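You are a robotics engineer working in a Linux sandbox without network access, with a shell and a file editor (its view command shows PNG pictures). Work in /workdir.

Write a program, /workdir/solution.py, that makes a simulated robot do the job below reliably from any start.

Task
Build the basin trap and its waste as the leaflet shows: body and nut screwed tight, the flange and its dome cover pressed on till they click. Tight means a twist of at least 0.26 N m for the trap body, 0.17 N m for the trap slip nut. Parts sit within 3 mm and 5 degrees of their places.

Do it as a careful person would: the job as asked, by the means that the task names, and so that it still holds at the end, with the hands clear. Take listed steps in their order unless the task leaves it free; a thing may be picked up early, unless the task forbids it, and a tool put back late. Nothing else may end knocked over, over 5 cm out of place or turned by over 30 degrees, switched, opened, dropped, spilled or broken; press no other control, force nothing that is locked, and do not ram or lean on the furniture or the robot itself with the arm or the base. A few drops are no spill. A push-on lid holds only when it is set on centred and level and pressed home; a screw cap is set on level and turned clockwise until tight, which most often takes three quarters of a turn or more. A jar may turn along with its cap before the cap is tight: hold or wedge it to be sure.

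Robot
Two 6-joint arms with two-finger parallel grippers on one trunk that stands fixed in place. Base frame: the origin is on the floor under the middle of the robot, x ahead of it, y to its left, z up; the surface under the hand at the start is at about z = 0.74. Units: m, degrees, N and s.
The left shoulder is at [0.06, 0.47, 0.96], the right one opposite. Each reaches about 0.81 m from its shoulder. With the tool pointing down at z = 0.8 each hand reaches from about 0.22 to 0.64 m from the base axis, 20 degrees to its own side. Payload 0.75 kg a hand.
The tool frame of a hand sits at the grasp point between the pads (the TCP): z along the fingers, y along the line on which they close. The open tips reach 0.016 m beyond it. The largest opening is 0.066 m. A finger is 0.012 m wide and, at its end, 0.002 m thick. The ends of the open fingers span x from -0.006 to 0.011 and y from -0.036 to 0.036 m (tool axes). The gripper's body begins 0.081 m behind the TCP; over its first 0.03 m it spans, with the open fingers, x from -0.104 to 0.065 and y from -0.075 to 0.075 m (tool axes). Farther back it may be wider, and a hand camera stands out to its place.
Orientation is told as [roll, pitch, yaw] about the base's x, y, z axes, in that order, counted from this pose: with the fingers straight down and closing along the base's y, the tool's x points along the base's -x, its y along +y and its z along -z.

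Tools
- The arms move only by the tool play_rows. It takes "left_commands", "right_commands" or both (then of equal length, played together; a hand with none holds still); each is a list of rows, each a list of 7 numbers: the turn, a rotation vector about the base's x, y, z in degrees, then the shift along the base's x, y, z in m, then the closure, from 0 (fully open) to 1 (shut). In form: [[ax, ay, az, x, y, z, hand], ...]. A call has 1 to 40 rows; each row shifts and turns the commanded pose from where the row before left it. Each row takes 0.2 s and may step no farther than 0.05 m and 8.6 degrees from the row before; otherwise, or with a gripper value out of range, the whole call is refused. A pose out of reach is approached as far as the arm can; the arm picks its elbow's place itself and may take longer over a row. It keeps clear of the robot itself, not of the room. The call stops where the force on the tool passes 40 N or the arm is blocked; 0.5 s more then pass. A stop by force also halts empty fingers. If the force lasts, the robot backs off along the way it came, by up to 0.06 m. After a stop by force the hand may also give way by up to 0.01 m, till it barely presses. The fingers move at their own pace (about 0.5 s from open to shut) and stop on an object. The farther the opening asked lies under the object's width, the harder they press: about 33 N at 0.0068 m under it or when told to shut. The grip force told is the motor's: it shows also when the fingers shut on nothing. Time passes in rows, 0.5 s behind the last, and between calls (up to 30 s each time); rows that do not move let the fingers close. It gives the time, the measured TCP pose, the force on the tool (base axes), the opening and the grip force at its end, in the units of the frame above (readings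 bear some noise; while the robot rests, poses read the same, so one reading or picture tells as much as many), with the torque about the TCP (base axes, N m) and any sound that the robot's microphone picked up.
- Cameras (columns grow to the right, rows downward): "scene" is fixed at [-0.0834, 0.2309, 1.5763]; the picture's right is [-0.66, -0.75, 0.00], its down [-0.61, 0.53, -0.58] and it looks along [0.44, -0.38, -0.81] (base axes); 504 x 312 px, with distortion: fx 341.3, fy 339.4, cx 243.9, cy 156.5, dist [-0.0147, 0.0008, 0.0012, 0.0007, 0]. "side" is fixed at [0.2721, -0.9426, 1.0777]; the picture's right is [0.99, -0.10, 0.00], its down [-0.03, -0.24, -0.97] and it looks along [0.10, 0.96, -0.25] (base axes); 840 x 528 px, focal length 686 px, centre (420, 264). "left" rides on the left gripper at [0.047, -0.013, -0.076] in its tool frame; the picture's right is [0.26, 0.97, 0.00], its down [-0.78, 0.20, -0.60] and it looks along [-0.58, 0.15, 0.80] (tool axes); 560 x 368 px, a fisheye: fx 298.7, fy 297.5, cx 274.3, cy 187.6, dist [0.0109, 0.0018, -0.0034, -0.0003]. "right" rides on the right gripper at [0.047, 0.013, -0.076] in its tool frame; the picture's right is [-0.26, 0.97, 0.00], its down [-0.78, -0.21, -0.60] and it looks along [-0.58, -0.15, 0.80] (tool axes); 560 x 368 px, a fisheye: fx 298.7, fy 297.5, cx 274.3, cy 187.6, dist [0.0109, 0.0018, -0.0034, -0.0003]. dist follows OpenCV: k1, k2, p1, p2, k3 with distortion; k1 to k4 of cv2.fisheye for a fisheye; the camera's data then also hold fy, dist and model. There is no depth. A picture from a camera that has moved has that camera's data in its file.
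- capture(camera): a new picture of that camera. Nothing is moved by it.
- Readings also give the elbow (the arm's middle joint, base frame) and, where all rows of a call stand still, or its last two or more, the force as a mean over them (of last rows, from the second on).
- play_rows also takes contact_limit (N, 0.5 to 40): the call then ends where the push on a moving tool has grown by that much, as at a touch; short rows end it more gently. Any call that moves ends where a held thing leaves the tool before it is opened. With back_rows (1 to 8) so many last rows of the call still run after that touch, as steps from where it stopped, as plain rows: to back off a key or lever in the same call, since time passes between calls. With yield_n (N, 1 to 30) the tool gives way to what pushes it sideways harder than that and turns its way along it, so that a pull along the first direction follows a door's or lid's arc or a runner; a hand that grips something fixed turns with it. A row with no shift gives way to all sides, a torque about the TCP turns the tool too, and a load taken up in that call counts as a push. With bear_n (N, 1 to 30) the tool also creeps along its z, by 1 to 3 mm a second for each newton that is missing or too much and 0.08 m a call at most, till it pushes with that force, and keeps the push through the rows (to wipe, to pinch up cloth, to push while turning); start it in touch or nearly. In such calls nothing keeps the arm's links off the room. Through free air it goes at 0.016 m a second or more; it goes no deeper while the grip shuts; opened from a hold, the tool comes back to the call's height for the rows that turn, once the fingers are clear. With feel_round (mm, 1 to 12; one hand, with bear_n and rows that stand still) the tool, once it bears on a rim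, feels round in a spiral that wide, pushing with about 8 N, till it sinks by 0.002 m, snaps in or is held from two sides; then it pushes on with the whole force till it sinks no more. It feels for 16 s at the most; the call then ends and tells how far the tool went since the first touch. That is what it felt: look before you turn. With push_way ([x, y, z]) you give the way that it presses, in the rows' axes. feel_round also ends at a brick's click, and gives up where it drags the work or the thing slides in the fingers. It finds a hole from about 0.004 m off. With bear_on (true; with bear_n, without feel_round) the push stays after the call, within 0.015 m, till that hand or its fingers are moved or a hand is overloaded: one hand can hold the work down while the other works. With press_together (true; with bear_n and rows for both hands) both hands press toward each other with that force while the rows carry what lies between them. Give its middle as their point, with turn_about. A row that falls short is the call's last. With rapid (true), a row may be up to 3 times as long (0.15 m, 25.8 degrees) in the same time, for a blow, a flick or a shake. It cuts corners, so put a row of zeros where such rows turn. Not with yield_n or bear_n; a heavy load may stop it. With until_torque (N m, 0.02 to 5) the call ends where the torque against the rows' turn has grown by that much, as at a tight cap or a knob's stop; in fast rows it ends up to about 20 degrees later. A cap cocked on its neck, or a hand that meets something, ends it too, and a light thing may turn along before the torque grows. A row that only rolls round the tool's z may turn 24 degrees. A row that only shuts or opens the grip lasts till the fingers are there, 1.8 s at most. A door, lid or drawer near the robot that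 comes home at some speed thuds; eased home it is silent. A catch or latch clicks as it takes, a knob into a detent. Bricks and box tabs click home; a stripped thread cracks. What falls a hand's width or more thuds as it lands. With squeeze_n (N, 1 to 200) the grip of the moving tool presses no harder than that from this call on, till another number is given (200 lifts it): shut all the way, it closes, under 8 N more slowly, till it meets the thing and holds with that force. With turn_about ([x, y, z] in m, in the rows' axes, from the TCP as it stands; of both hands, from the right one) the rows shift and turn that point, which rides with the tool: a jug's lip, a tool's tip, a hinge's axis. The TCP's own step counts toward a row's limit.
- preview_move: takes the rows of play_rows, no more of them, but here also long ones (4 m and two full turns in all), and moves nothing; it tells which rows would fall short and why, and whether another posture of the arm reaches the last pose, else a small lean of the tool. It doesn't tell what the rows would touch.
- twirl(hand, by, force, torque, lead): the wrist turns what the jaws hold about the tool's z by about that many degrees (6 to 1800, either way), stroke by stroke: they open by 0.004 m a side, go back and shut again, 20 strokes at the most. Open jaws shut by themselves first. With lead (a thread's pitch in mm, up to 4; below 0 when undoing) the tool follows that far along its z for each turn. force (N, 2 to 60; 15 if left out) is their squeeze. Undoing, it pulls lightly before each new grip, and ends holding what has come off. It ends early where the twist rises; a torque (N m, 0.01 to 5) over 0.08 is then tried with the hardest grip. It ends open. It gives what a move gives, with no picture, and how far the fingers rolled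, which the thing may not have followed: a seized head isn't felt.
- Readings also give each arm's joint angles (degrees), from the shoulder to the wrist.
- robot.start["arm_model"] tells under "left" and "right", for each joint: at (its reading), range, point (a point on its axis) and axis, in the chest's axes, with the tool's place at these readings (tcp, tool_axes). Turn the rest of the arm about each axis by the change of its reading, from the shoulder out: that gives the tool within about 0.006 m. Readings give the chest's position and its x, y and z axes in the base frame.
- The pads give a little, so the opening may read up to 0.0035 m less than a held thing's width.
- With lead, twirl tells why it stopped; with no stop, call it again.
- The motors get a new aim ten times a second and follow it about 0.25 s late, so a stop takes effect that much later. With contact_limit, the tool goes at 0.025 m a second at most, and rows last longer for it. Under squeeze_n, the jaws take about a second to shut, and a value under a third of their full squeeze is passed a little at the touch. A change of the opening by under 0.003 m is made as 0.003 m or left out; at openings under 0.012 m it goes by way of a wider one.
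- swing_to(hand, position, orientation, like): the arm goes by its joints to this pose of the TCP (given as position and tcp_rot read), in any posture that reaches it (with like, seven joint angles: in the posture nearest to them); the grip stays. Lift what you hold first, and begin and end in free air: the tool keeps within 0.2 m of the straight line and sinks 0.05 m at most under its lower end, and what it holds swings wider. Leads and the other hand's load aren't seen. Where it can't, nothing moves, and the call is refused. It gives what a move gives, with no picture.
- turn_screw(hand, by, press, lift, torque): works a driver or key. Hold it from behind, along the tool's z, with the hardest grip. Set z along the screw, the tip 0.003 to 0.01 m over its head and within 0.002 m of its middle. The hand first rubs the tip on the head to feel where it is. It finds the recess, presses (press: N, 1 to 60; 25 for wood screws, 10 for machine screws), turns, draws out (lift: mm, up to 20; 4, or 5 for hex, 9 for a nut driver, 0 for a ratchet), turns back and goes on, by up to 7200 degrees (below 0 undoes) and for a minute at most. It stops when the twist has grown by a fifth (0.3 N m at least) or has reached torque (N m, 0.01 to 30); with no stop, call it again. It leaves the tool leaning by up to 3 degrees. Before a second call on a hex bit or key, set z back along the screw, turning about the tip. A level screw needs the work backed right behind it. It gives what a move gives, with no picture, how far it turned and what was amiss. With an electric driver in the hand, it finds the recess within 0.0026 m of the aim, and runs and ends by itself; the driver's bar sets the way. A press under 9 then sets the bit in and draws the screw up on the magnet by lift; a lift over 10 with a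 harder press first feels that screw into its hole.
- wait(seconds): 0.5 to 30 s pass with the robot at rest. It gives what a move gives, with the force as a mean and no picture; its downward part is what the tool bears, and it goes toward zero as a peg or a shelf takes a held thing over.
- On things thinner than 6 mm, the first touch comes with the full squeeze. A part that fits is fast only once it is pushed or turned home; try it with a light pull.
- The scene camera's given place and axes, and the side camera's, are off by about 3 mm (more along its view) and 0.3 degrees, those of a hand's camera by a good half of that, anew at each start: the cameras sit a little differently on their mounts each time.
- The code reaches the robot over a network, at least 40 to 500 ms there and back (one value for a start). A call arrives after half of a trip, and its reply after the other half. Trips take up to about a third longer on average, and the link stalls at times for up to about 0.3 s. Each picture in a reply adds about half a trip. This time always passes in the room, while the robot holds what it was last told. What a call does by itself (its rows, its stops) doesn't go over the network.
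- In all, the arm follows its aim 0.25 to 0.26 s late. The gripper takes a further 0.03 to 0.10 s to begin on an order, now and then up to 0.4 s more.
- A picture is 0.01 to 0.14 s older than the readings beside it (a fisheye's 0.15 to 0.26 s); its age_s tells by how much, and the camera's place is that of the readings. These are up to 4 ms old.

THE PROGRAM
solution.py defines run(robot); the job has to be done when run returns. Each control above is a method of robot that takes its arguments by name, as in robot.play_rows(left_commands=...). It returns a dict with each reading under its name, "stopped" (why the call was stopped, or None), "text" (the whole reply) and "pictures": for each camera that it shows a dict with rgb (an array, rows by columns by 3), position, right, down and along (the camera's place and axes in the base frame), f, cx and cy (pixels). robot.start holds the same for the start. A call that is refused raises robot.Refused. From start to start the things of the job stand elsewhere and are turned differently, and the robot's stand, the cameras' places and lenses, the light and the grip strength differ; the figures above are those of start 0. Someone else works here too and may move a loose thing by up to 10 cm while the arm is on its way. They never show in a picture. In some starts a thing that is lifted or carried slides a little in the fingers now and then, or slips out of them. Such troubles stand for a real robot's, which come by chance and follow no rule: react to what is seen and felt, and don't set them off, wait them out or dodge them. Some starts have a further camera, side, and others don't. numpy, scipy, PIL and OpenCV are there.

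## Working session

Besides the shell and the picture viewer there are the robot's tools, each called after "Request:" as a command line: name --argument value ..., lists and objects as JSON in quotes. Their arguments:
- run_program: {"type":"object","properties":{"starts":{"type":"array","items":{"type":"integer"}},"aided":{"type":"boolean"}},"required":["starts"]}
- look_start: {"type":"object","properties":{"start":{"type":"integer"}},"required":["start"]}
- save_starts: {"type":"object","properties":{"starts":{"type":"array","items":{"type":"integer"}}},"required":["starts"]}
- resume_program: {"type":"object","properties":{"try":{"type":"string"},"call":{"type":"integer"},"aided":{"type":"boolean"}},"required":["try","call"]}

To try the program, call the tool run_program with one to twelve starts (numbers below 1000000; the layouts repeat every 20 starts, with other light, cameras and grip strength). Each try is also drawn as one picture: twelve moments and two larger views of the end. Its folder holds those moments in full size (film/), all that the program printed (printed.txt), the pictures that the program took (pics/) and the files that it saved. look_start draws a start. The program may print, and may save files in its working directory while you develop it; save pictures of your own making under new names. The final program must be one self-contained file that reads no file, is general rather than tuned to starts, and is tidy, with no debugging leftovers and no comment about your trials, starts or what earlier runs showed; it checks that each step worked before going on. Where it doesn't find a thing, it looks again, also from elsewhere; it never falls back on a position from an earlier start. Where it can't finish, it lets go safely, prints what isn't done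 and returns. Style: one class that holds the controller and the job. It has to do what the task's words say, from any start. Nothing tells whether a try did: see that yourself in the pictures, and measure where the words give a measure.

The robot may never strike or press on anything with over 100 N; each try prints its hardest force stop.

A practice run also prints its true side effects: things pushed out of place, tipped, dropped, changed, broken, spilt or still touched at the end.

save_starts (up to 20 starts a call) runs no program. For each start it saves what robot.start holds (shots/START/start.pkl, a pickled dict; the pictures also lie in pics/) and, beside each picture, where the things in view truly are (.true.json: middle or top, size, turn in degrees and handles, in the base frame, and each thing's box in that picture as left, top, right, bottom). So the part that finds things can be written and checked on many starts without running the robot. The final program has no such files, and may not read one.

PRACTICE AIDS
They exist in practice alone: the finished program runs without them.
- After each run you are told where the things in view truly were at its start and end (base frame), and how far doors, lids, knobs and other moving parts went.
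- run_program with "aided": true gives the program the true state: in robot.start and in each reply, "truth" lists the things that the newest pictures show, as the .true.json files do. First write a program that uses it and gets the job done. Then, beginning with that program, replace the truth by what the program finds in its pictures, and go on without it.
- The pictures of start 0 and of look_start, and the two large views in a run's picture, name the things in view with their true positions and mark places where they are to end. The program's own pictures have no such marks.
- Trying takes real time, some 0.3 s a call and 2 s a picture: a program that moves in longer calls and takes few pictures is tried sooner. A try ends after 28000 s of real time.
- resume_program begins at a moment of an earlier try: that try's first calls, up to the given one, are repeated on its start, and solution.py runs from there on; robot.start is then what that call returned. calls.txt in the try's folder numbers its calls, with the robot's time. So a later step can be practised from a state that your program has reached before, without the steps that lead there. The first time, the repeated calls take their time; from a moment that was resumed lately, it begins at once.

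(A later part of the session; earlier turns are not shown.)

Request:
run_program --starts '[249,244,252,234,235,236,238,241]'

```text
start 249: the program ran to its end; ended at 2264 s after 1108 calls; force stops 0; side effects: none; picture: runs/059_start249/film.png
truly, at the start (base frame, m): trap bowl middle [0.414, -0.083, 0.773], turned 151.0 degrees; large trap seal middle [0.347, 0.092, 0.757], turned -87.0 degrees; trap inlet pipe middle [0.63, 0.261, 0.755], turned 114.0 degrees; trap cone washer middle [0.406, 0.191, 0.758], turned -87.0 degrees; trap slip ring middle [0.327, 0.186, 0.756], turned -87.0 degrees; hair catcher basket middle [0.54, 0.047, 0.767], turned -60.0 degrees; trap body middle [0.502, -0.187, 0.776], turned 15.0 degrees; trap slip nut middle [0.308, -0.268, 0.76], turned -61.0 degrees; basin waste flange middle [0.56, -0.271, 0.771], turned 14.0 degrees; waste dome cover middle [0.439, -0.302, 0.755], turned -2.0 degrees; teal work board middle [0.429, -0.033, 0.753], turned -87.0 degrees
truly, at the end (base frame, m): trap bowl middle [0.313, 0.023, 0.773], turned 145.0 degrees; large trap seal middle [0.313, 0.024, 0.786], turned -81.0 degrees; trap inlet pipe middle [0.313, 0.023, 0.866], turned -92.0 degrees; trap cone washer middle [0.313, 0.023, 0.873], turned -117.0 degrees; trap slip ring middle [0.313, 0.023, 0.878], turned -132.0 degrees; hair catcher basket middle [0.313, 0.024, 0.944], turned -76.0 degrees; trap body middle [0.304, 0.013, 0.829], turned -129.0 degrees; trap slip nut middle [0.313, 0.023, 0.872], turned -161.0 degrees; basin waste flange middle [0.313, 0.023, 0.926], turned 51.0 degrees; waste dome cover middle [0.313, 0.024, 0.962], turned 131.0 degrees
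Setback: the body is not where it was
Done: bowl, seal, body (0.41 N m), pipe, washer, ring, nut (0.32 N m), flange (clicked), basket, dome (clicked)

start 244: the program ran to its end; ended at 2151 s after 1014 calls; force stops 0; side effects: none; picture: runs/059_start244/film.png
truly, at the start (base frame, m): trap bowl middle [0.435, -0.005, 0.773], turned 169.0 degrees; large trap seal middle [0.375, 0.194, 0.757], turned -91.0 degrees; trap inlet pipe middle [0.526, 0.186, 0.8], turned -90.0 degrees; trap cone washer middle [0.441, 0.294, 0.758], turned -91.0 degrees; trap slip ring middle [0.361, 0.295, 0.756], turned -91.0 degrees; hair catcher basket middle [0.586, 0.221, 0.767], turned 56.0 degrees; trap body middle [0.542, -0.081, 0.789], turned -91.0 degrees; trap slip nut middle [0.358, 0.027, 0.76], turned -11.0 degrees; basin waste flange middle [0.459, -0.238, 0.764], turned -168.0 degrees; waste dome cover middle [0.349, -0.185, 0.755], turned 176.0 degrees; teal work board middle [0.448, 0.069, 0.753], turned -91.0 degrees
truly, at the end (base frame, m): trap bowl middle [0.325, -0.049, 0.773], turned 128.0 degrees; large trap seal middle [0.324, -0.049, 0.786], turned 155.0 degrees; trap inlet pipe middle [0.324, -0.05, 0.866], turned -139.0 degrees; trap cone washer middle [0.324, -0.05, 0.873], turned -167.0 degrees; trap slip ring middle [0.325, -0.05, 0.878], turned 70.0 degrees; hair catcher basket middle [0.324, -0.049, 0.944], turned 18.0 degrees; trap body middle [0.334, -0.041, 0.829], turned 42.0 degrees; trap slip nut middle [0.325, -0.049, 0.872], turned -21.0 degrees; basin waste flange middle [0.324, -0.05, 0.926], turned -91.0 degrees; waste dome cover middle [0.324, -0.049, 0.962], turned -170.0 degrees
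truly, parts that move: heated towel rail switch slides from 0 (shut) to 13 (open) mm: 0 at the start, 0 to 0 on the way, 0 at the end
Done: bowl, seal, body (0.48 N m), pipe, washer, ring, nut (0.31 N m), flange (clicked), basket, dome (clicked)

start 252: the program ran to its end; ended at 2367 s after 1261 calls; force stops 0; side effects: none; picture: runs/059_start252/film.png
truly, at the start (base frame, m): trap bowl middle [0.33, -0.096, 0.773], turned -105.0 degrees; large trap seal middle [0.319, -0.005, 0.757], turned -90.0 degrees; trap inlet pipe middle [0.445, 0.173, 0.792], turned -24.0 degrees; trap cone washer middle [0.384, 0.085, 0.758], turned -90.0 degrees; trap slip ring middle [0.304, 0.085, 0.756], turned -90.0 degrees; hair catcher basket middle [0.45, 0.062, 0.767], turned 89.0 degrees; trap body middle [0.501, -0.077, 0.774], turned -123.0 degrees; trap slip nut middle [0.29, -0.191, 0.76], turned 142.0 degrees; basin waste flange middle [0.29, -0.454, 0.763], turned -67.0 degrees; waste dome cover middle [0.492, -0.423, 0.752], turned 85.0 degrees; teal work board middle [0.394, -0.14, 0.753], turned -90.0 degrees; basin trap leaflet middle [0.695, -0.205, 0.873], turned -92.0 degrees
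truly, at the end (base frame, m): trap bowl middle [0.285, -0.078, 0.773], turned -159.0 degrees; large trap seal middle [0.285, -0.079, 0.786], turned -62.0 degrees; trap inlet pipe middle [0.285, -0.078, 0.866], turned -64.0 degrees; trap cone washer middle [0.285, -0.078, 0.873], turned -130.0 degrees; trap slip ring middle [0.285, -0.078, 0.878], turned -17.0 degrees; hair catcher basket middle [0.285, -0.079, 0.944], turned 79.0 degrees; trap body middle [0.284, -0.065, 0.829], turned 93.0 degrees; trap slip nut middle [0.285, -0.078, 0.872], turned 152.0 degrees; basin waste flange middle [0.285, -0.078, 0.926], turned -11.0 degrees; waste dome cover middle [0.285, -0.079, 0.962], turned -130.0 degrees
Setback: the washer does not sit on the stack
Setback: the fingers did not close on the ring as they should
Setback: the fingers did not close on the ring as they should
Setback: the nut is not where it was
Done: bowl, seal, body (0.43 N m), pipe, washer, ring, nut (0.31 N m), flange (clicked), basket, dome (clicked)

start 234: the program ran to its end; ended at 2004 s after 1034 calls; force stops 0; side effects: none; picture: runs/059_start234/film.png
truly, at the start (base frame, m): trap bowl middle [0.506, -0.176, 0.773], turned -70.0 degrees; large trap seal middle [0.419, 0.084, 0.757], turned -90.0 degrees; trap inlet pipe middle [0.628, 0.187, 0.8], turned -62.0 degrees; trap cone washer middle [0.484, 0.185, 0.758], turned -90.0 degrees; trap slip ring middle [0.404, 0.185, 0.756], turned -90.0 degrees; hair catcher basket middle [0.562, 0.062, 0.767], turned 27.0 degrees; trap body middle [0.589, -0.188, 0.789], turned -90.0 degrees; trap slip nut middle [0.419, -0.095, 0.76], turned 121.0 degrees; basin waste flange middle [0.555, -0.338, 0.763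], turned -164.0 degrees; waste dome cover middle [0.375, -0.317, 0.753], turned 146.0 degrees; teal work board middle [0.494, -0.04, 0.753], turned -90.0 degrees
truly, at the end (base frame, m): trap bowl middle [0.382, -0.07, 0.773], turned -65.0 degrees; large trap seal middle [0.382, -0.07, 0.786], turned 141.0 degrees; trap inlet pipe middle [0.382, -0.07, 0.866], turned -109.0 degrees; trap cone washer middle [0.382, -0.07, 0.873], turned -112.0 degrees; trap slip ring middle [0.382, -0.07, 0.878], turned 34.0 degrees; hair catcher basket middle [0.383, -0.069, 0.944], turned 52.0 degrees; trap body middle [0.389, -0.058, 0.829], turned 59.0 degrees; trap slip nut middle [0.382, -0.07, 0.872], turned 125.0 degrees; basin waste flange middle [0.382, -0.07, 0.926], turned -116.0 degrees; waste dome cover middle [0.383, -0.069, 0.962], turned 164.0 degrees
Setback: the basket is not where it was
Done: bowl, seal, body (0.49 N m), pipe, washer, ring, nut (0.33 N m), flange (clicked), basket, dome (clicked)

start 235: the program ran to its end; ended at 2004 s after 1045 calls; force stops 0; side effects: none; picture: runs/059_start235/film.png
truly, at the start (base frame, m): trap bowl middle [0.314, -0.099, 0.773], turned -38.0 degrees; large trap seal middle [0.369, 0.045, 0.757], turned -90.0 degrees; trap inlet pipe middle [0.566, -0.146, 0.8], turned -22.0 degrees; trap cone washer middle [0.434, 0.135, 0.758], turned -90.0 degrees; trap slip ring middle [0.354, 0.135, 0.756], turned -90.0 degrees; hair catcher basket middle [0.501, 0.234, 0.759], turned -43.0 degrees; trap body middle [0.532, -0.036, 0.774], turned 133.0 degrees; trap slip nut middle [0.337, -0.205, 0.76], turned 69.0 degrees; basin waste flange middle [0.399, -0.376, 0.767], turned -25.0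 degrees; waste dome cover middle [0.312, -0.286, 0.755], turned -175.0 degrees; teal work board middle [0.444, -0.09, 0.753], turned -90.0 degrees; basin trap leaflet middle [0.754, -0.054, 0.873], turned -95.0 degrees
truly, at the end (base frame, m): trap bowl middle [0.323, -0.043, 0.773], turned -64.0 degrees; large trap seal middle [0.322, -0.043, 0.786], turned -159.0 degrees; trap inlet pipe middle [0.323, -0.043, 0.866], turned -9.0 degrees; trap cone washer middle [0.323, -0.044, 0.873], turned -105.0 degrees; trap slip ring middle [0.323, -0.044, 0.878], turned -131.0 degrees; hair catcher basket middle [0.323, -0.043, 0.944], turned -44.0 degrees; trap body middle [0.31, -0.043, 0.829], turned 179.0 degrees; trap slip nut middle [0.323, -0.043, 0.872], turned 74.0 degrees; basin waste flange middle [0.323, -0.043, 0.926], turned 133.0 degrees; waste dome cover middle [0.323, -0.043, 0.962], turned 168.0 degrees
Setback: the body has been moved
Done: bowl, seal, body (0.40 N m), pipe, washer, ring, nut (0.31 N m), flange (clicked), basket, dome (clicked)

start 236: the program ran to its end; ended at 2552 s after 1284 calls; force stops 0; side effects: none; picture: runs/059_start236/film.png
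truly, at the start (base frame, m): trap bowl middle [0.415, 0.041, 0.773], turned -122.0 degrees; large trap seal middle [0.399, 0.183, 0.757], turned -90.0 degrees; trap inlet pipe middle [0.554, 0.14, 0.8], turned -84.0 degrees; trap cone washer middle [0.464, 0.283, 0.758], turned -90.0 degrees; trap slip ring middle [0.384, 0.284, 0.756], turned -90.0 degrees; hair catcher basket middle [0.604, 0.013, 0.767], turned 180.0 degrees; trap body middle [0.567, -0.09, 0.789], turned -90.0 degrees; trap slip nut middle [0.384, -0.044, 0.76], turned 74.0 degrees; basin waste flange middle [0.596, -0.201, 0.771], turned -11.0 degrees; waste dome cover middle [0.492, -0.299, 0.747], turned -169.0 degrees; teal work board middle [0.473, 0.058, 0.753], turned -90.0 degrees
truly, at the end (base frame, m): trap bowl middle [0.425, 0.059, 0.783], turned -118.0 degrees; large trap seal middle [0.437, 0.054, 0.783], turned 62.0 degrees; trap inlet pipe middle [0.516, 0.011, 0.782], turned -117.0 degrees; trap cone washer middle [0.514, 0.012, 0.782], turned -118.0 degrees; trap slip ring middle [0.519, 0.01, 0.782], turned -118.0 degrees; hair catcher basket middle [0.604, 0.013, 0.767], turned 180.0 degrees; trap body middle [0.469, 0.022, 0.78], turned -118.0 degrees; trap slip nut middle [0.513, 0.013, 0.783], turned -118.0 degrees; basin waste flange middle [0.593, -0.251, 0.764], turned 1.0 degrees; waste dome cover middle [0.492, -0.299, 0.747], turned -169.0 degrees
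Setback: the nut is not where it was
Setback: the stack is not where it was
Setback: the stack is not to be seen
Setback: the stack is not where it was
Setback: the stack is not where it was
Setback: the stack is not where it was
Setback: the stack is not where it was
Setback: the stack is not where it was
Setback: the stack is not where it was
Done: bowl, seal, body (0.39 N m), pipe, washer, ring, nut (0.33 N m)
Not done: flange, basket, dome

start 238: the program ran to its end; ended at 1850 s after 1022 calls; force stops 0; side effects: none; picture: runs/059_start238/film.png
truly, at the start (base frame, m): trap bowl middle [0.324, 0.071, 0.773], turned -172.0 degrees; large trap seal middle [0.319, 0.185, 0.757], turned -90.0 degrees; trap inlet pipe middle [0.528, -0.033, 0.8], turned -80.0 degrees; trap cone washer middle [0.384, 0.285, 0.758], turned -90.0 degrees; trap slip ring middle [0.304, 0.285, 0.756], turned -90.0 degrees; hair catcher basket middle [0.551, 0.399, 0.759], turned -90.0 degrees; trap body middle [0.502, 0.061, 0.774], turned 32.0 degrees; trap slip nut middle [0.285, -0.09, 0.76], turned -15.0 degrees; basin waste flange middle [0.522, -0.188, 0.771], turned -158.0 degrees; waste dome cover middle [0.432, -0.239, 0.747], turned 111.0 degrees; teal work board middle [0.394, 0.06, 0.753], turned -90.0 degrees; basin trap leaflet middle [0.699, -0.052, 0.873], turned -96.0 degrees
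truly, at the end (base frame, m): trap bowl middle [0.279, 0.019, 0.773], turned -172.0 degrees; large trap seal middle [0.279, 0.019, 0.786], turned -173.0 degrees; trap inlet pipe middle [0.279, 0.02, 0.866], turned -82.0 degrees; trap cone washer middle [0.279, 0.02, 0.873], turned -139.0 degrees; trap slip ring middle [0.279, 0.02, 0.878], turned -137.0 degrees; hair catcher basket middle [0.279, 0.019, 0.944], turned -150.0 degrees; trap body middle [0.284, 0.007, 0.829], turned -67.0 degrees; trap slip nut middle [0.279, 0.019, 0.872], turned -17.0 degrees; basin waste flange middle [0.279, 0.02, 0.926], turned -134.0 degrees; waste dome cover middle [0.279, 0.019, 0.962], turned 121.0 degrees
truly, parts that move: heated towel rail switch slides from 0 (shut) to 13 (open) mm: 0 at the start, 0 to 0 on the way, 0 at the end
Done: bowl, seal, body (0.45 N m), pipe, washer, ring, nut (0.31 N m), flange (clicked), basket, dome (clicked)

start 241: the program ran to its end; ended at 2157 s after 1011 calls; force stops 0; side effects: none; picture: runs/059_start241/film.png
truly, at the start (base frame, m): trap bowl middle [0.326, 0.047, 0.773], turned -19.0 degrees; large trap seal middle [0.369, 0.145, 0.757], turned -90.0 degrees; trap inlet pipe middle [0.567, 0.005, 0.8], turned -14.0 degrees; trap cone washer middle [0.434, 0.235, 0.758], turned -90.0 degrees; trap slip ring middle [0.354, 0.235, 0.756], turned -90.0 degrees; hair catcher basket middle [0.501, 0.216, 0.767], turned 50.0 degrees; trap body middle [0.491, -0.09, 0.776], turned -16.0 degrees; trap slip nut middle [0.348, -0.146, 0.76], turned 142.0 degrees; basin waste flange middle [0.477, -0.297, 0.764], turned -13.0 degrees; waste dome cover middle [0.333, -0.278, 0.752], turned -24.0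 degrees; teal work board middle [0.444, 0.01, 0.753], turned -90.0 degrees; basin trap leaflet middle [0.735, 0.043, 0.873], turned -86.0 degrees
truly, at the end (base frame, m): trap bowl middle [0.337, 0.024, 0.773], turned -40.0 degrees; large trap seal middle [0.336, 0.025, 0.786], turned -175.0 degrees; trap inlet pipe middle [0.337, 0.024, 0.866], turned -44.0 degrees; trap cone washer middle [0.337, 0.024, 0.873], turned -134.0 degrees; trap slip ring middle [0.337, 0.024, 0.878], turned -134.0 degrees; hair catcher basket middle [0.337, 0.025, 0.944], turned 39.0 degrees; trap body middle [0.325, 0.031, 0.829], turned 152.0 degrees; trap slip nut middle [0.337, 0.024, 0.872], turned 144.0 degrees; basin waste flange middle [0.337, 0.024, 0.926], turned 61.0 degrees; waste dome cover middle [0.337, 0.025, 0.962], turned 132.0 degrees
truly, parts that move: heated towel rail switch slides from 0 (shut) to 13 (open) mm: 0 at the start, 0 to 0 on the way, 0 at the end
Setback: the basket is not where it was
Done: bowl, seal, body (0.42 N m), pipe, washer, ring, nut (0.30 N m), flange (clicked), basket, dome (clicked)
```

View /workdir/runs/059_start236/film.png

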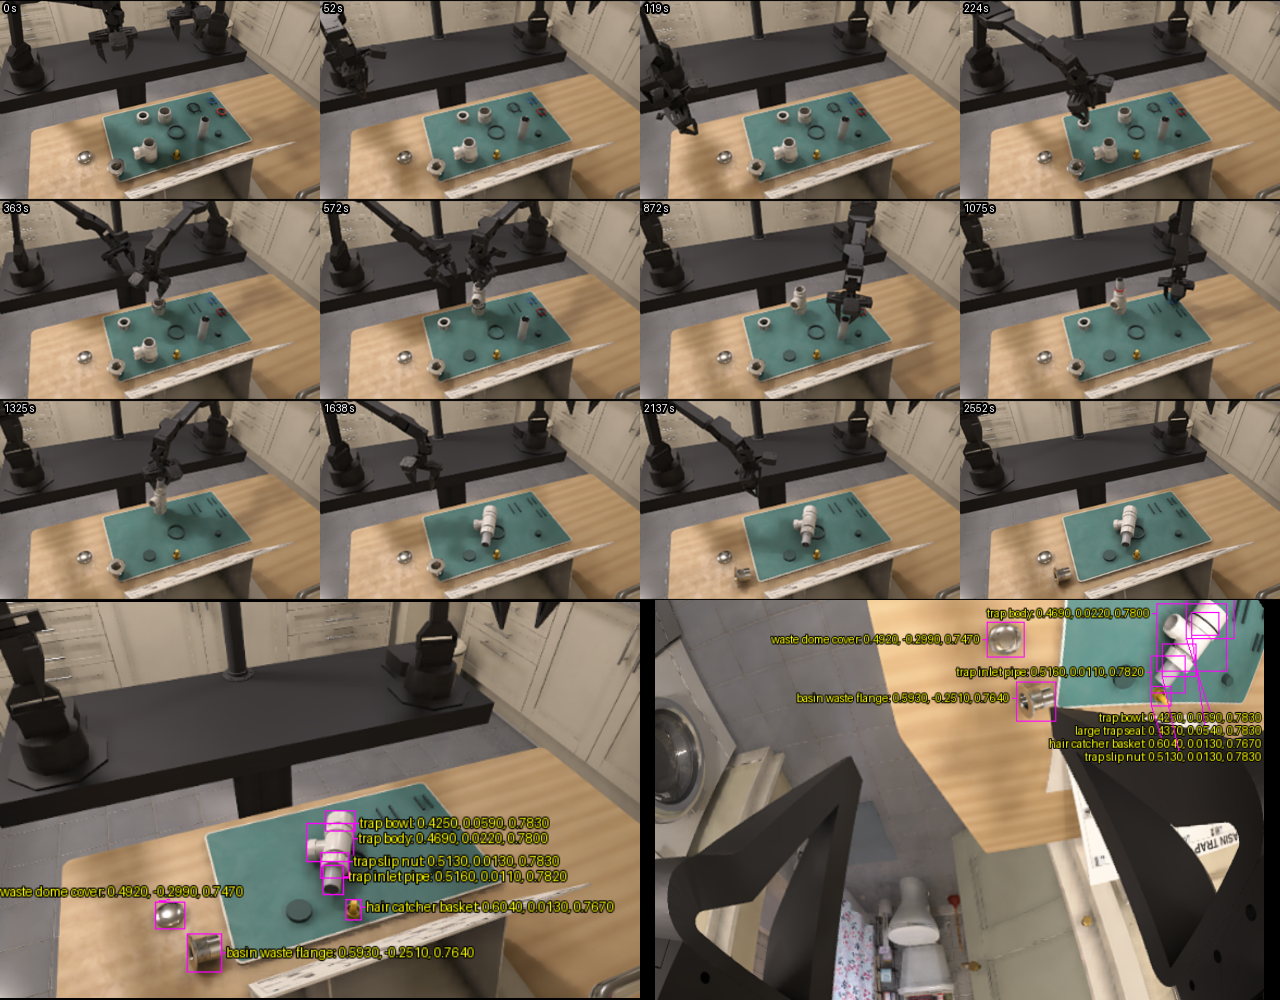

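```bash
cd /workdir; cat dev/caps.py dev/picsheet.py dev/crops.py dev/replay.py; ls runs/059_start236; ls runs/059_start236/film; ls runs/059_start236/pics | wc -l; ls runs/059_start236/pics | grep png | tr '\n' ' '
```

```text
import glob,sys
d=glob.glob('/workdir/runs/%03d_start%s'%(int(sys.argv[1]),sys.argv[2]))[0]
num=lambda f:int(f.split('/')[-1].split('_')[0])
files=sorted([f for f in glob.glob(d+'/pics/*.png') if num(f)>0],key=num)
L=[l.split() for l in open(d+'/calls.txt')]
caps=[l for l in L if 'capture' in l]
print(' '.join('%s@%d%s'%(l[0],float(l[1]),f.split('_')[-1][0]) for l,f in zip(caps,files) if int(sys.argv[3])<=int(l[0])<=int(sys.argv[4])))
print('swings',' '.join(l[0] for l in L if 'swing_to' in l and int(sys.argv[3])<=int(l[0])<=int(sys.argv[4])))
"""picsheet.py RUN START COLS CROP calls... -> v/a.png"""
import sys,glob,cv2,numpy as np
sys.path.insert(0,'/workdir/dev'); from cam0 import sheet
d=glob.glob('/workdir/runs/%03d_start%s'%(int(sys.argv[1]),sys.argv[2]))[0]; cols=int(sys.argv[3]); crop=int(sys.argv[4]); ims=[]
num=lambda f:int(f.split('/')[-1].split('_')[0])
files=sorted([f for f in glob.glob(d+'/pics/*.png') if num(f)>0],key=num)
calls=[int(l.split()[0]) for l in open(d+'/calls.txt') if 'capture' in l]
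F=dict(zip(calls,files))
for n in sys.argv[5:]:
    f=F[int(n)]; im=cv2.imread(f)[::-1,::-1].copy()
    if crop: im=cv2.resize(im[max(0,230-crop//2):230+crop//2,280-crop//2:280+crop//2],(400,400),interpolation=cv2.INTER_CUBIC)
    cv2.putText(im,'%s %s'%(n,f.split('/')[-1]),(3,16),0,.55,(0,255,255),2); ims.append(im)
cv2.imwrite('/workdir/v/a.png',sheet(ims,cols))
"""crops.py 'RUN START CALL x y size' ... -> v/a.png (coordinates in the 180-rotated picture)"""
import sys,glob,cv2,numpy as np
sys.path.insert(0,'/workdir/dev'); from cam0 import sheet
ims=[]
for a in sys.argv[2:]:
    run,start,call,x,y,s=map(int,a.split())
    d=glob.glob('/workdir/runs/%03d_start%s'%(run,start))[0]
    num=lambda f:int(f.split('/')[-1].split('_')[0])
    files=sorted([f for f in glob.glob(d+'/pics/*.png') if num(f)>0],key=num)
    calls=[int(l.split()[0]) for l in open(d+'/calls.txt') if 'capture' in l]
    im=cv2.imread(dict(zip(calls,files))[call])[::-1,::-1].copy()
    im=cv2.getRectSubPix(im,(s,s),(x,y)); im=cv2.resize(im,(480,480),interpolation=cv2.INTER_CUBIC)
    cv2.putText(im,'%d/%d'%(start,call),(3,16),0,.55,(0,255,255),2); ims.append(im)
cv2.imwrite('/workdir/v/a.png',sheet(ims,int(sys.argv[1])))
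"""shots of a final-build run, from its saved pictures"""
exec(open('/workdir/dev/lib.py').read())
import json
class R(TrapBuilder):
    def steer(s,arm,path,*a,**k): arm.q=path[-1]
    def swing(s,arm,q): arm.q=q
    def snap(s,arm):
        f=s.files[arm.name].pop(0); d=json.load(open(f[:-3]+'json')); cam=pose(d['position'],Rotation.from_matrix(np.column_stack([d[k] for k in('right','down','along')])).as_matrix())
        arm.q=backward(arm.name,cam@inverse(arm.mount),HOME); d['rgb']=cv2.imread(f)[...,::-1]
        s.robot.capture=lambda camera:dict(text='',pictures={camera:d}); sh=TrapBuilder.snap(s,arm); sh.n=int(f.split('/')[-1].split('_')[0]); return sh
    def between_calls(s,a,b):
        s.files={h:sorted([f for f in glob.glob(s.dir+'/pics/*_%s.png'%h) if a<=int(f.split('/')[-1].split('_')[0])<=b],key=lambda f:int(f.split('/')[-1].split('_')[0])) for h in HANDS}
    def shots(s,a,b):
        s.between_calls(a,b); out=[]
        for arm in s.arms:
            while s.files[arm.name]: out.append(s.look(arm))
            arm.q=HOME
        return out
def replayed(run,start):
    b=R(SimpleNamespace(start=pickle.load(open('/workdir/shots/%d/start.pkl'%start,'rb')))); b.dir=rundir(run,start)
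    b.between_calls(1,1e9); b.first=b.survey(); b.leaflet=find_leaflet(b.first); return b
calls.txt
film
film.png
pics
printed.txt
solution.py
00_0s.png
01_52s.png
02_119s.png
03_224s.png
04_363s.png
05_572s.png
06_872s.png
07_1075s.png
08_1325s.png
09_1638s.png
10_2137s.png
11_2552s.png
544
000_left.png 000_right.png 000_scene.png 000_side.png 005_left.png 008_left.png 010_left.png 013_left.png 015_left.png 018_left.png 022_right.png 026_right.png 028_right.png 031_right.png 033_right.png 036_right.png 041_left.png 043_left.png 046_left.png 049_left.png 052_left.png 054_left.png 060_right.png 062_right.png 065_right.png 068_right.png 071_right.png 073_right.png 080_right.png 089_left.png 092_left.png 094_left.png 097_left.png 099_left.png 1005_right.png 1008_left.png 1009_right.png 1010_left.png 102_left.png 1031_left.png 1033_left.png 1035_left.png 1038_left.png 1040_left.png 1042_left.png 1046_right.png 1048_right.png 1050_right.png 1052_right.png 1054_right.png 1056_right.png 1061_right.png 1063_right.png 106_right.png 1070_right.png 1073_left.png 1074_right.png 1075_left.png 1095_left.png 1097_left.png 1099_left.png 109_right.png 1101_left.png 1103_left.png 1105_left.png 1109_right.png 1111_right.png 1113_right.png 1115_right.png 1117_right.png 1119_right.png 111_right.png 1125_right.png 1128_right.png 1134_right.png 1137_left.png 1138_right.png 1139_left.png 113_right.png 1159_left.png 1161_left.png 1163_left.png 1165_left.png 1167_left.png 1169_left.png 116_right.png 1174_right.png 1176_right.png 1178_right.png 1180_right.png 1182_right.png 1184_right.png 1189_right.png 118_right.png 1192_right.png 1198_right.png 1201_left.png 1202_right.png 1203_left.png 1205_right.png 1206_left.png 1228_left.png 1230_left.png 1232_left.png 1234_left.png 1236_left.png 1238_left.png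 1242_right.png 1244_right.png 1246_right.png 1248_right.png 124_left.png 1250_right.png 1252_right.png 1257_right.png 1259_right.png 1265_right.png 1269_left.png 1270_right.png 1271_left.png 127_left.png 1292_left.png 1294_left.png 1296_left.png 1298_left.png 1300_left.png 1302_left.png 1306_right.png 1308_right.png 1310_right.png 1312_right.png 1314_right.png 1316_right.png 1321_right.png 1323_right.png 1329_right.png 1334_left.png 1335_right.png 1336_left.png 137_left.png 139_left.png 153_left.png 159_left.png 161_left.png 172_left.png 176_right.png 177_left.png 178_right.png 180_left.png 181_right.png 186_left.png 187_right.png 192_left.png 195_right.png 201_left.png 216_left.png 218_right.png 225_left.png 244_left.png 246_right.png 253_left.png 256_left.png 262_left.png 267_left.png 277_left.png 283_left.png 285_left.png 291_left.png 295_right.png 296_left.png 297_right.png 299_left.png 300_right.png 302_left.png 303_right.png 320_left.png 341_left.png 362_left.png 373_right.png 485_left.png 487_right.png 494_left.png 496_left.png 505_left.png 508_right.png 509_left.png 510_right.png 512_left.png 513_right.png 537_left.png 538_right.png 543_left.png 545_right.png 551_left.png 553_left.png 568_left.png 571_right.png 572_left.png 573_right.png 576_left.png 577_right.png 587_left.png 588_right.png 592_left.png 593_right.png 599_left.png 600_right.png 605_left.png 607_right.png 614_left.png 616_left.png 627_left.png 630_right.png 631_left.png 632_right.png 634_left.png 635_right.png 640_left.png 641_right.png 646_left.png 648_right.png 655_right.png 659_right.png 668_right.png 671_left.png 672_right.png 673_left.png 676_right.png 677_left.png 696_right.png 697_left.png 702_right.png 704_left.png 709_left.png 730_left.png 749_left.png 770_left.png 780_right.png 887_left.png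 891_right.png 899_right.png 902_right.png 908_right.png 911_left.png 912_right.png 913_left.png 934_left.png 936_left.png 938_left.png 940_left.png 942_left.png 944_left.png 948_right.png 950_right.png 952_right.png 954_right.png 957_right.png 959_right.png 965_left.png 967_left.png 969_left.png 971_left.png 973_left.png 975_left.png 979_right.png 981_right.png 983_right.png 985_right.png 987_right.png 989_right.png 995_right.png 998_right.png 
```

```bash
cd /workdir && python dev/caps.py 59 236 600 900; cat src/m_motion.py
```

```text
600@1133r 604@1139r 613@1152r 616@1168l 617@1169r 618@1169l 621@1172r 622@1173l 640@1203r 641@1203l 646@1208r 648@1210l 653@1227l 673@1269l 692@1310l 712@1352l 722@1373r 827@1474l 831@1487r 839@1513r 842@1517r 848@1525r 851@1538l 852@1538r 853@1538l 873@1581l 875@1586l 877@1591l 879@1597l 881@1603l 883@1606l 887@1616r 889@1620r 891@1625r 893@1631r 895@1638r 897@1641r
swings 650 829 833 835 871 885 899


# ------------------------------------------------------------------ the controller

HOME = np.array([10.0, -15, 90, 0, 90, 0])
# Where the right hand goes to look over the table: x, y and z in the robot's frame, lean and roll.
SURVEY = [(0.25, -0.04, 0.95, -15, -50), (0.24, -0.24, 1.01, 20, -70), (0.23, -0.40, 0.98, 10, 60),
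          (0.34, -0.37, 0.97, 10, 70), (0.38, -0.41, 0.96, 30, 100), (0.47, -0.36, 1.02, 30, 160)]
# The spots of the table that it then looks at, each from a bearing against that of its arm.
OVERVIEW = [(-0.09, -0.1, 0), (0.07, -0.1, 20), (0.08, -0.3, -40), (-0.03, -0.33, 50), (-0.1, -0.3, -70),
            (-0.15, -0.18, -45)]
FIXTURES = [("nest", 0.025, 0), ("stub", 0.095, -0.135), ("peg", 0.09, 0.15), ("long rails", -0.075, 0.13),
            ("short rails", -0.01, 0.225), ("short rails", -0.09, 0.225)]


class Setback(Exception):
    """A step did not go as planned."""


class TrapBuilder:
    """Drives both arms, keeps track of the parts and puts them together."""

    def __init__(self, robot):
        self.robot = robot
        self.arms = [SimpleNamespace(name=hand, held=None, grip=0.0, rows=0) for hand in HANDS]
        self.fixtures = [new_part(name, pose([x, y, 0])) for name, x, y in FIXTURES]
        self.parts, self.known, self.stack, self.done = {}, {}, [], []
        self.clicked, self.tightness = set(), {}
        self.leaflet = self.site = self.step = self.offered = self.lifter = None
        self.unknown_height = 0.0
        self.chance = np.random.default_rng(0)
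        self.read(robot.start)
        for arm in self.arms:
            arm.aim = arm.q
            arm.errors, arm.knowledge = -0.748 * np.eye(18)[8], np.diag(ERROR_SPREAD**-2.0)
            arm.slack = np.array([[0, -1.2, -0.4, 0, 0.1, 0], [0.13, 1.05, 0.45, 0.12, 0.25, 0.15]]).T
            arm.doubt = np.eye(2) * (0.3 * arm.slack[:, 1, None, None])**2
            start = robot.start["pictures"][arm.name]
            camera = pose(start["position"], np.column_stack([start[key] for key in ("right", "down", "along")]))
            arm.mount = inverse(forward(arm.name, arm.q)) @ camera

    # -------------------------------------------------------------- readings and rows

    def listen(self, reply):
        if "heard: snap" in reply["text"] and self.step in CLICKING:
            self.clicked.add(self.step)
        return reply

    def read(self, reply):
        self.reply = self.listen(reply)
        for arm in self.arms:
            axes = Rotation.from_euler("xyz", reply[arm.name + "_tcp_rot"], degrees=True).as_matrix()
            arm.q = sharpened(arm.name, np.delete(reply[arm.name + "_joint angles"], 2),
                              pose(reply[arm.name + "_position"], axes @ FINGERS_DOWN))
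            arm.gap = reply[arm.name + "_finger_gap"]
            if arm.held:
                arm.held.pose = self.tool(arm) @ arm.hold

    def tool(self, arm, q=None):
        """Where the tool truly is, or would be at other readings."""
        return true_tool(arm.name, arm.errors, arm.q if q is None else q)

    def joints(self, arm, tool, near=None):
        """The readings at which the tool truly has this pose; None if there are none."""
        q = backward(arm.name, inverse(base_pose(arm.name, arm.errors)) @ tool, arm.q if near is None else near)
        return q - arm.errors[:6] if q is not None and allowed(q - arm.errors[:6]) else None

    def play(self, arm, aims, **options):
        """Send the motors through these joint angles, in rows of allowed length."""
        rows = []
        for aim in aims:
            step = step_between(forward(arm.name, arm.aim), forward(arm.name, aim))
            count = int(max(np.linalg.norm(step[:3]) / 0.045, np.linalg.norm(step[3:]) / 8.4)) + 1
            rows += [[*(np.roll(step, 3) / count).tolist(), float(arm.grip)]] * count
            arm.aim = aim
        arm.rows += len(rows)
        for first in range(0, len(rows), 40):
            self.read(self.robot.play_rows(**{arm.name + "_commands": rows[first:first + 40]}, **options))
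            if self.reply["stopped"] or "out of reach" in self.reply["text"]:
                for each in self.arms:
                    if each is arm or each.name + " hand" in str(self.reply["stopped"]):
                        each.aim, each.rows = each.q, np.inf
                raise Setback("the arm was stopped: " + str(self.reply["stopped"] or "out of reach"))

    def swing(self, arm, q):
        """Go by the joints to q. This also makes the motors' aim known exactly."""
        arm.aim, arm.rows = q + arm.slack[:, 0] * leverage(arm.name, q), 0
        tool = forward(arm.name, arm.aim)
        angles = Rotation.from_matrix(tool[:3, :3] @ FINGERS_DOWN).as_euler("xyz", degrees=True)
        self.read(self.robot.swing_to(hand=arm.name, position=tool[:3, 3].tolist(), orientation=angles.tolist(),
                                      like=np.insert(arm.aim, 2, 0).tolist()))

    def steer(self, arm, path, free=True, push=np.zeros(3)):
        """Lead the joints along a path, aiming ahead by what sag and friction hold back."""
        start = arm.q
        ways = np.clip(np.diff([start, *path], axis=0) / 0.03, -1, 1)
        levers, drag = [leverage(arm.name, q) for q in (start, *path)], arm.slack[:, 1]
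        rests = [start, *path] + arm.slack[:, 0] * levers + strain_for(arm.name, start, push)
        aims = rests + drag * np.vstack([ways[0], ways])
        self.play(arm, [*aims, aims[-1], aims[-1], rests[-1]])
        arm.doubt[:, 0, 0] += (drag * np.abs(path[-1] - start)[1:].max() / 50)**2 + (drag / 40)**2
        for joint in np.flatnonzero(free & (np.abs(ways[-1]) == 1) & (levers[-1] > 0.45)):
            blend, doubt = np.array([levers[-1][joint], ways[-1, joint]]), arm.doubt[joint]
            short = np.clip(path[-1][joint] - arm.q[joint], -0.7, 0.7)
            doubt[0, 0] += max(abs(short) - 0.5, 0)**2
            gain = doubt @ blend / (blend @ doubt @ blend + 0.13**2)
            arm.slack[joint] += gain * short
            doubt -= np.outer(gain, blend @ doubt)

    def between(self, arm, start, end, pace=1.0):
        """Joint angles from start to end, a row apart."""
        travel = np.abs(end - start) @ np.linalg.norm(jacobian(arm.name, start)[:3], axis=0)
        count = int(max(travel / 0.05, np.linalg.norm(end - start) / 8) / pace) + 1
        return list(np.linspace(start, end, count + 1)[1:])

    def line(self, arm, start, goal, stride=0.02):
        """Joint angles that take the tool in a straight line to a pose; None if it can't."""
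        tool, path = self.tool(arm, start), [start]
        step = step_between(tool, goal)
        count = int(max(np.linalg.norm(step[:3]) / stride, np.linalg.norm(step[3:]) / 8)) + 1
        for share in np.linspace(0, 1, count + 1)[1:]:
            path.append(self.joints(arm, nudged(tool, share * step), path[-1]))
            if path[-1] is None or np.abs(path[-1] - path[-2]).max() > 30 or path[-1][4] * path[-2][4] < 0:
                return None
        return path[1:]

    def go(self, arm, goal, stride=0.01, **options):
        """Take the tool in a straight line to a pose."""
        path = self.line(arm, arm.q, goal, stride)
        if path is None:
            raise Setback("the %s hand cannot go straight on" % arm.name)
        self.steer(arm, path, **options)

    def settle(self, arm, goal, within=0.5 * MM, tries=5):
        """Correct the tool's pose till it is that close to the goal or, after so many tries, nearly so;
        return how close it has come."""
        for leeway in [1] * tries + [2, 2.5, 3, np.inf]:
            miss = np.linalg.norm(step_between(self.tool(arm), goal) * [1, 1, 0.5, MM, MM, MM])
            if miss < within * leeway:
                break
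            self.go(arm, goal, 5 * MM)
        return miss

    def dip(self, arm, point, target, depth):
        """Take a point of the tool down through a target, and on by a depth. Every joint that moves
        lands a little off, so the wrist is trimmed first, and then the shoulder moves alone."""
        for tries_left in range(10, -1, -1):
            at, slope = slopes(lambda q: carry(self.tool(arm, q), point), arm.q, [0.01] * 6)
            change = np.zeros(6)
            change[[1, 3, 4]] = np.linalg.lstsq(slope[:, [1, 3, 4]], target - at, rcond=0.05)[0]
            off = abs(change) * np.linalg.norm(slope, axis=0) * [0, 0, 0, 1, 1, 0] > (0.4 - 0.02 * tries_left) * MM
            if not off.any() or not tries_left:
                break
            self.steer(arm, [arm.q + change * off])
        dip = np.eye(6)[1] * (target[2] - depth - at[2]) / slope[2, 1]
        self.steer(arm, [arm.q + dip / 2, arm.q + dip], free=False)

    def lower(self, arm, goal, most, until=lambda: False):
        """Go down to a pose, pushing harder (N) where it does not give, up to the most."""
        push, stride, left = 0, 3 * MM, self.tool(arm)[2, 3] - goal[2, 3]
        while left > 0.6 * MM and push <= most and not until():
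            try:
                self.go(arm, shifted(goal, Z * max(left - stride, 0)), 1.5 * MM, free=False, push=-Z * push)
            except Setback:
                if "force" in str(self.reply["stopped"]):
                    return
                raise
            before, left = left, self.tool(arm)[2, 3] - goal[2, 3]
            if before - left < 0.35 * min(stride, before):
                push, stride = push + 3, 3 * MM
            elif not push:
                stride = min(stride + 2 * MM, 7 * MM, max(left / 2, 3 * MM))

    def ease(self, arm):
        """Stop pushing, and stay in place."""
        self.play(arm, [arm.q + arm.slack[:, 0] * leverage(arm.name, arm.q)] * 2)

    def set_grip(self, arm, gap, squeeze=200):
        arm.grip = float(np.clip(1 - gap / FULL_GAP, 0, 1))
        self.play(arm, [arm.aim], squeeze_n=squeeze)

    # -------------------------------------------------------------- looking

    def snap(self, arm):
        picture = self.listen(self.robot.capture(camera=arm.name))["pictures"][arm.name]
        lens = SimpleNamespace(focus=np.array([picture["f"], picture["fy"]]), dist=picture["dist"],
                               centre=np.array([picture["cx"], picture["cy"]]))
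        shot = SimpleNamespace(hand=arm.name, q=arm.q, gap=arm.gap, lens=lens, tool=self.tool(arm),
                               camera=true_camera(arm, arm.errors, arm.q),
                               image=cv2.GaussianBlur(picture["rgb"].astype(np.float32), (0, 0), 0.7))
        shot.outline = board_outline(shot)
        return shot

    def look(self, arm):
        """A shot from where the hand is. What it shows of the board keeps the arm calibrated."""
        shot, other = self.snap(arm), self.other(arm)
        calibrate(arm, [shot], [2, 1, 0.5, 0.5])
        shot.tool, shot.camera, shot.balance = self.tool(arm), true_camera(arm, arm.errors, arm.q), arm.balance
        close = np.linalg.norm(self.tool(other)[:3, 3] - shot.camera[:3, 3]) < 0.35
        prepare(shot, *[self.tool(other), other.gap] * int(close))
        if arm.held:
            arm.held.pose = shot.tool @ arm.hold
        return shot

    def survey(self):
        """Photograph the table from all round with each hand, and calibrate its arm from that."""
        shots = []
        for arm in self.arms:
            self.swing(arm, HOME)
        for arm in self.arms:
            side, own = MIRROR[arm.name], []
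            for x, y, height, lean, roll in SURVEY:
                place = np.array([x, side * y, height - 0.748])
                heading = bearing(place - SHOULDER[arm.name])
                goal = self.joints(arm, pose(place, tool_axes(heading, lean, side * roll)))
                self.steer(arm, self.between(arm, arm.q, goal))
                own.append(self.snap(arm))
            self.steer(arm, self.between(arm, arm.q, HOME))
            shots.append(own)
        middle = board_middle(sum(shots, []))
        for arm, own in zip(self.arms, shots):
            arm.errors[6:9] -= middle
            calibrate(arm, own, [30, 20, 12, 8, 5, 3, 2, 1.2, 0.8, 0.5, 0.5])
            arm.balance = white_balance(own)
            for shot in own:
                shot.balance = arm.balance
                prepare(shot)
        return sum(shots, [])
```

```bash
cd /workdir && python dev/picsheet.py 59 236 3 0 692 712 722 827 831 839 && sed -n '712,832p' runs/059_start236/calls.txt | awk '{printf "%s:%s%s ", $1,$2,substr($4,1,1)}'
```

```text
712:1352.0c 713:1354.2p 714:1355.8p 715:1357.3p 716:1359.1p 717:1360.6p 718:1361.8p 719:1364.4p 720:1365.5p 721:1373.2p 722:1373.3c 723:1375.1p 724:1377.7p 725:1379.2p 726:1380.4p 727:1381.3p 728:1382.0p 729:1382.9p 730:1383.7p 731:1384.5p 732:1385.3p 733:1386.1p 734:1386.9p 735:1387.7p 736:1388.7p 737:1389.5p 738:1390.2p 739:1391.0p 740:1391.8p 741:1392.6p 742:1393.4p 743:1394.2p 744:1395.0p 745:1395.8p 746:1396.5p 747:1397.3p 748:1398.1p 749:1398.9p 750:1399.6p 751:1400.4p 752:1401.2p 753:1402.0p 754:1402.8p 755:1403.5p 756:1404.3p 757:1405.1p 758:1405.9p 759:1406.7p 760:1407.5p 761:1408.2p 762:1409.0p 763:1409.8p 764:1410.6p 765:1411.3p 766:1412.1p 767:1412.9p 768:1413.9p 769:1414.7p 770:1415.5p 771:1416.2p 772:1417.0p 773:1417.8p 774:1418.6p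 775:1419.4p 776:1420.2p 777:1420.9p 778:1421.7p 779:1422.5p 780:1423.3p 781:1424.1p 782:1424.8p 783:1425.6p 784:1426.4p 785:1427.2p 786:1428.0p 787:1428.8p 788:1429.5p 789:1430.3p 790:1431.1p 791:1431.9p 792:1432.7p 793:1433.5p 794:1434.2p 795:1435.0p 796:1435.8p 797:1436.6p 798:1437.4p 799:1438.2p 800:1438.9p 801:1439.7p 802:1440.5p 803:1441.3p 804:1442.1p 805:1442.9p 806:1443.6p 807:1444.4p 808:1445.2p 809:1446.0p 810:1446.7p 811:1447.5p 812:1448.3p 813:1449.1p 814:1449.8p 815:1450.8p 816:1451.8p 817:1452.6p 818:1454.4p 819:1461.7p 820:1464.9p 821:1466.9p 822:1469.0p 823:1471.0p 824:1472.0p 825:1472.8p 826:1474.7p 827:1474.7c 828:1481.6p 829:1482.9s 830:1487.8p 831:1487.9c 832:1497.2p 
```

View /workdir/v/a.png

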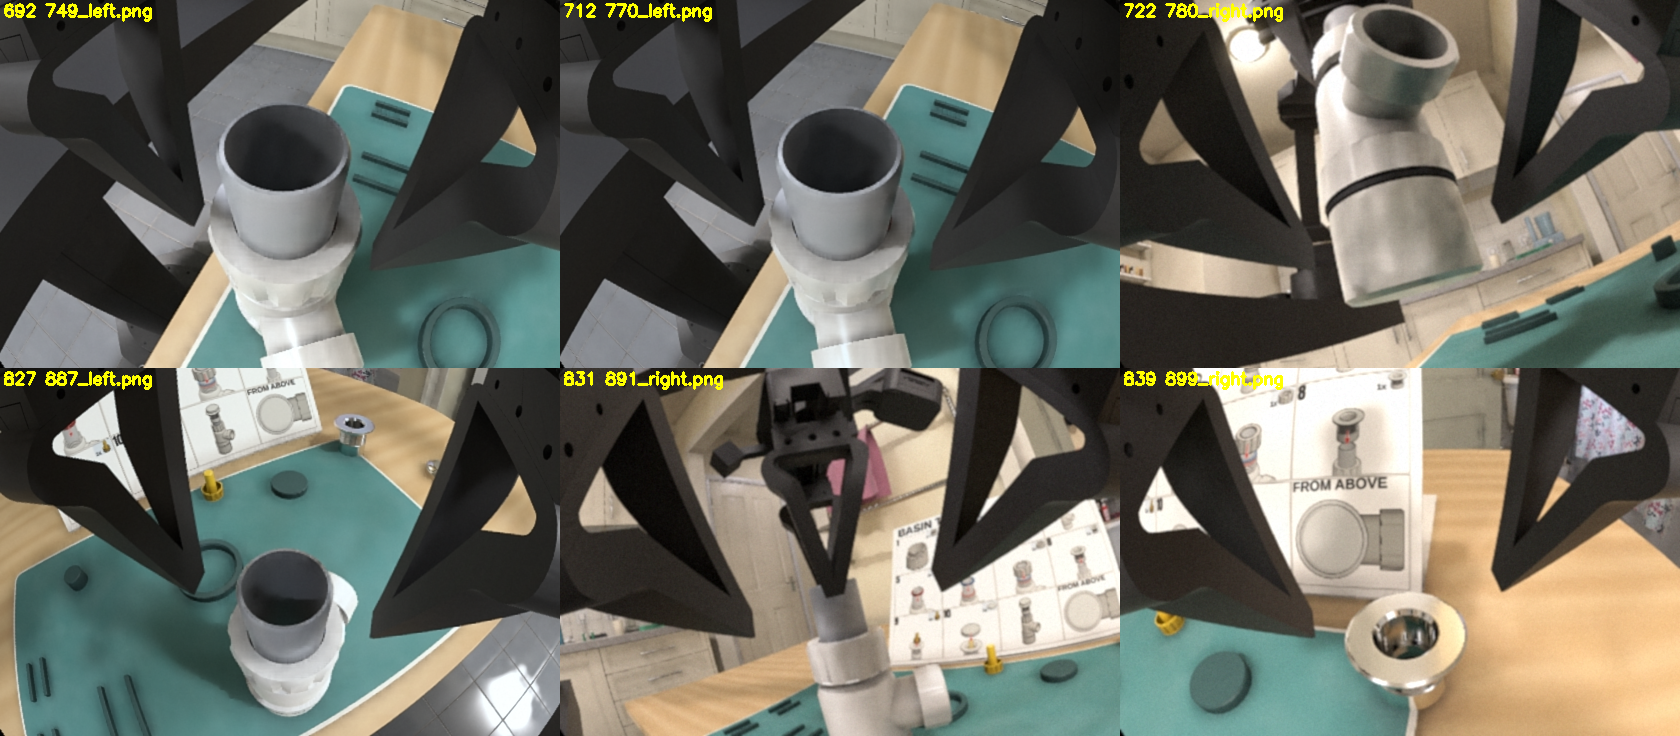

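```bash
cd /workdir && python dev/picsheet.py 59 236 3 0 842 848 851 852 853 873 && sed -n '826,856p' runs/059_start236/calls.txt | awk '{printf "%s:%s%s ", $1,$2,substr($4,1,1)}'; cat runs/059_start236/pics/887_left.json | head -50
```

```text
826:1474.7p 827:1474.7c 828:1481.6p 829:1482.9s 830:1487.8p 831:1487.9c 832:1497.2p 833:1498.0s 834:1500.7p 835:1501.9s 836:1507.9p 837:1512.5p 838:1513.3p 839:1513.3c 840:1516.3p 841:1517.8p 842:1517.9c 843:1518.9p 844:1521.2p 845:1522.4p 846:1523.6p 847:1525.2p 848:1525.3c 849:1529.9p 850:1538.5p 851:1538.6c 852:1538.7c 853:1538.9c 854:1540.1p 855:1540.9p 856:1542.7p {"position": [0.311, 0.061, 0.9992], "right": [0.4728, 0.8811, 0.0088], "down": [0.6839, -0.3733, 0.6268], "along": [0.5557, -0.2903, -0.7791], "f": 298.7, "cx": 274.3, "cy": 187.6, "fy": 297.5, "dist": [0.0109, 0.0018, -0.0034, -0.0003], "model": "fisheye", "age_s": 0.164}
```

View /workdir/v/a.png

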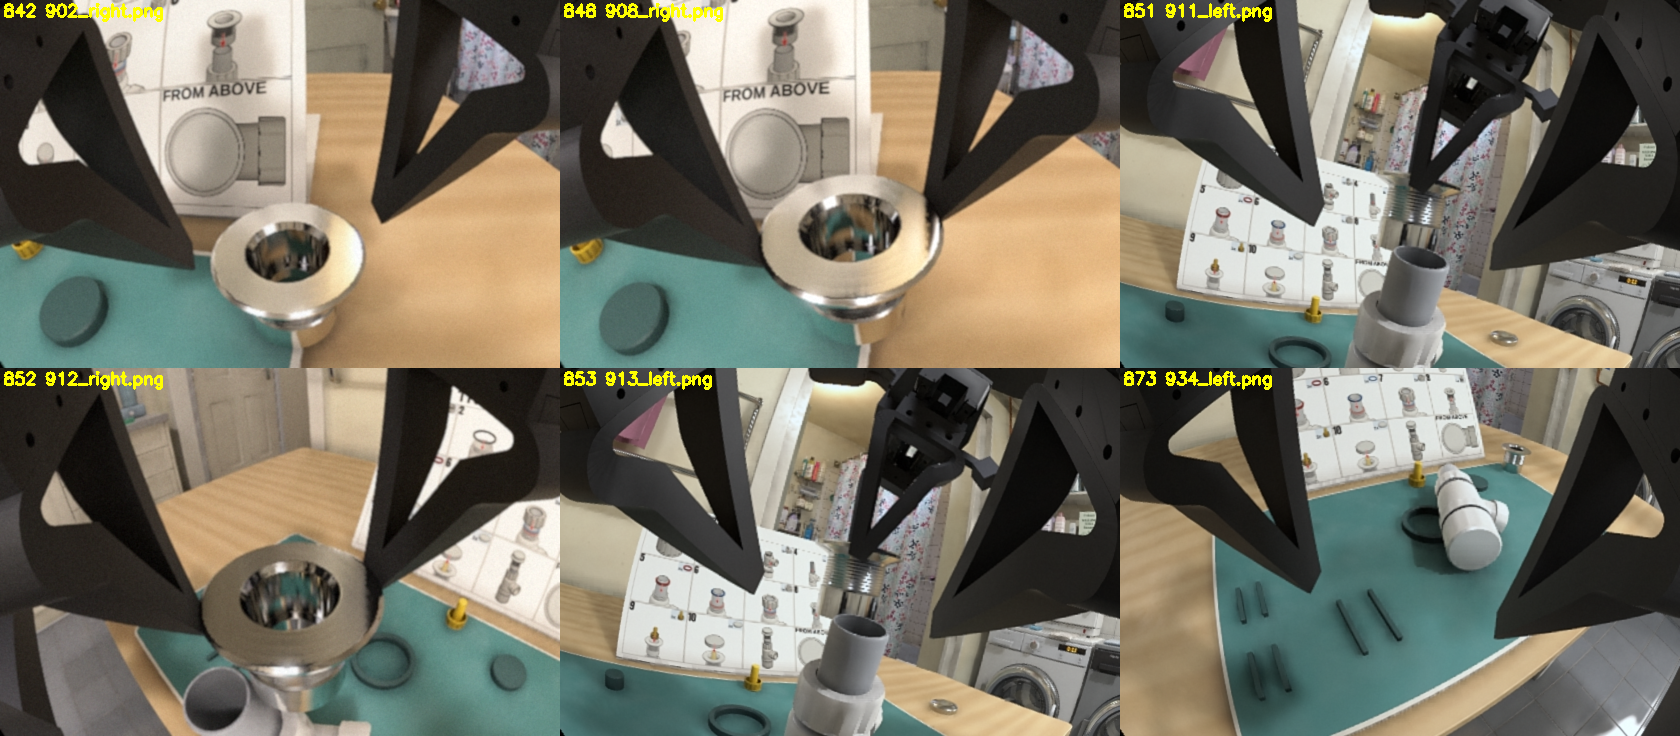

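Request:
save_starts --starts '[236,252]'

```text
shots/236: start.pkl, pics/000_scene.true.json, pics/000_right.true.json, pics/000_left.true.json, pics/000_side.true.json
shots/252: start.pkl, pics/000_scene.true.json, pics/000_right.true.json, pics/000_left.true.json, pics/000_side.true.json
```

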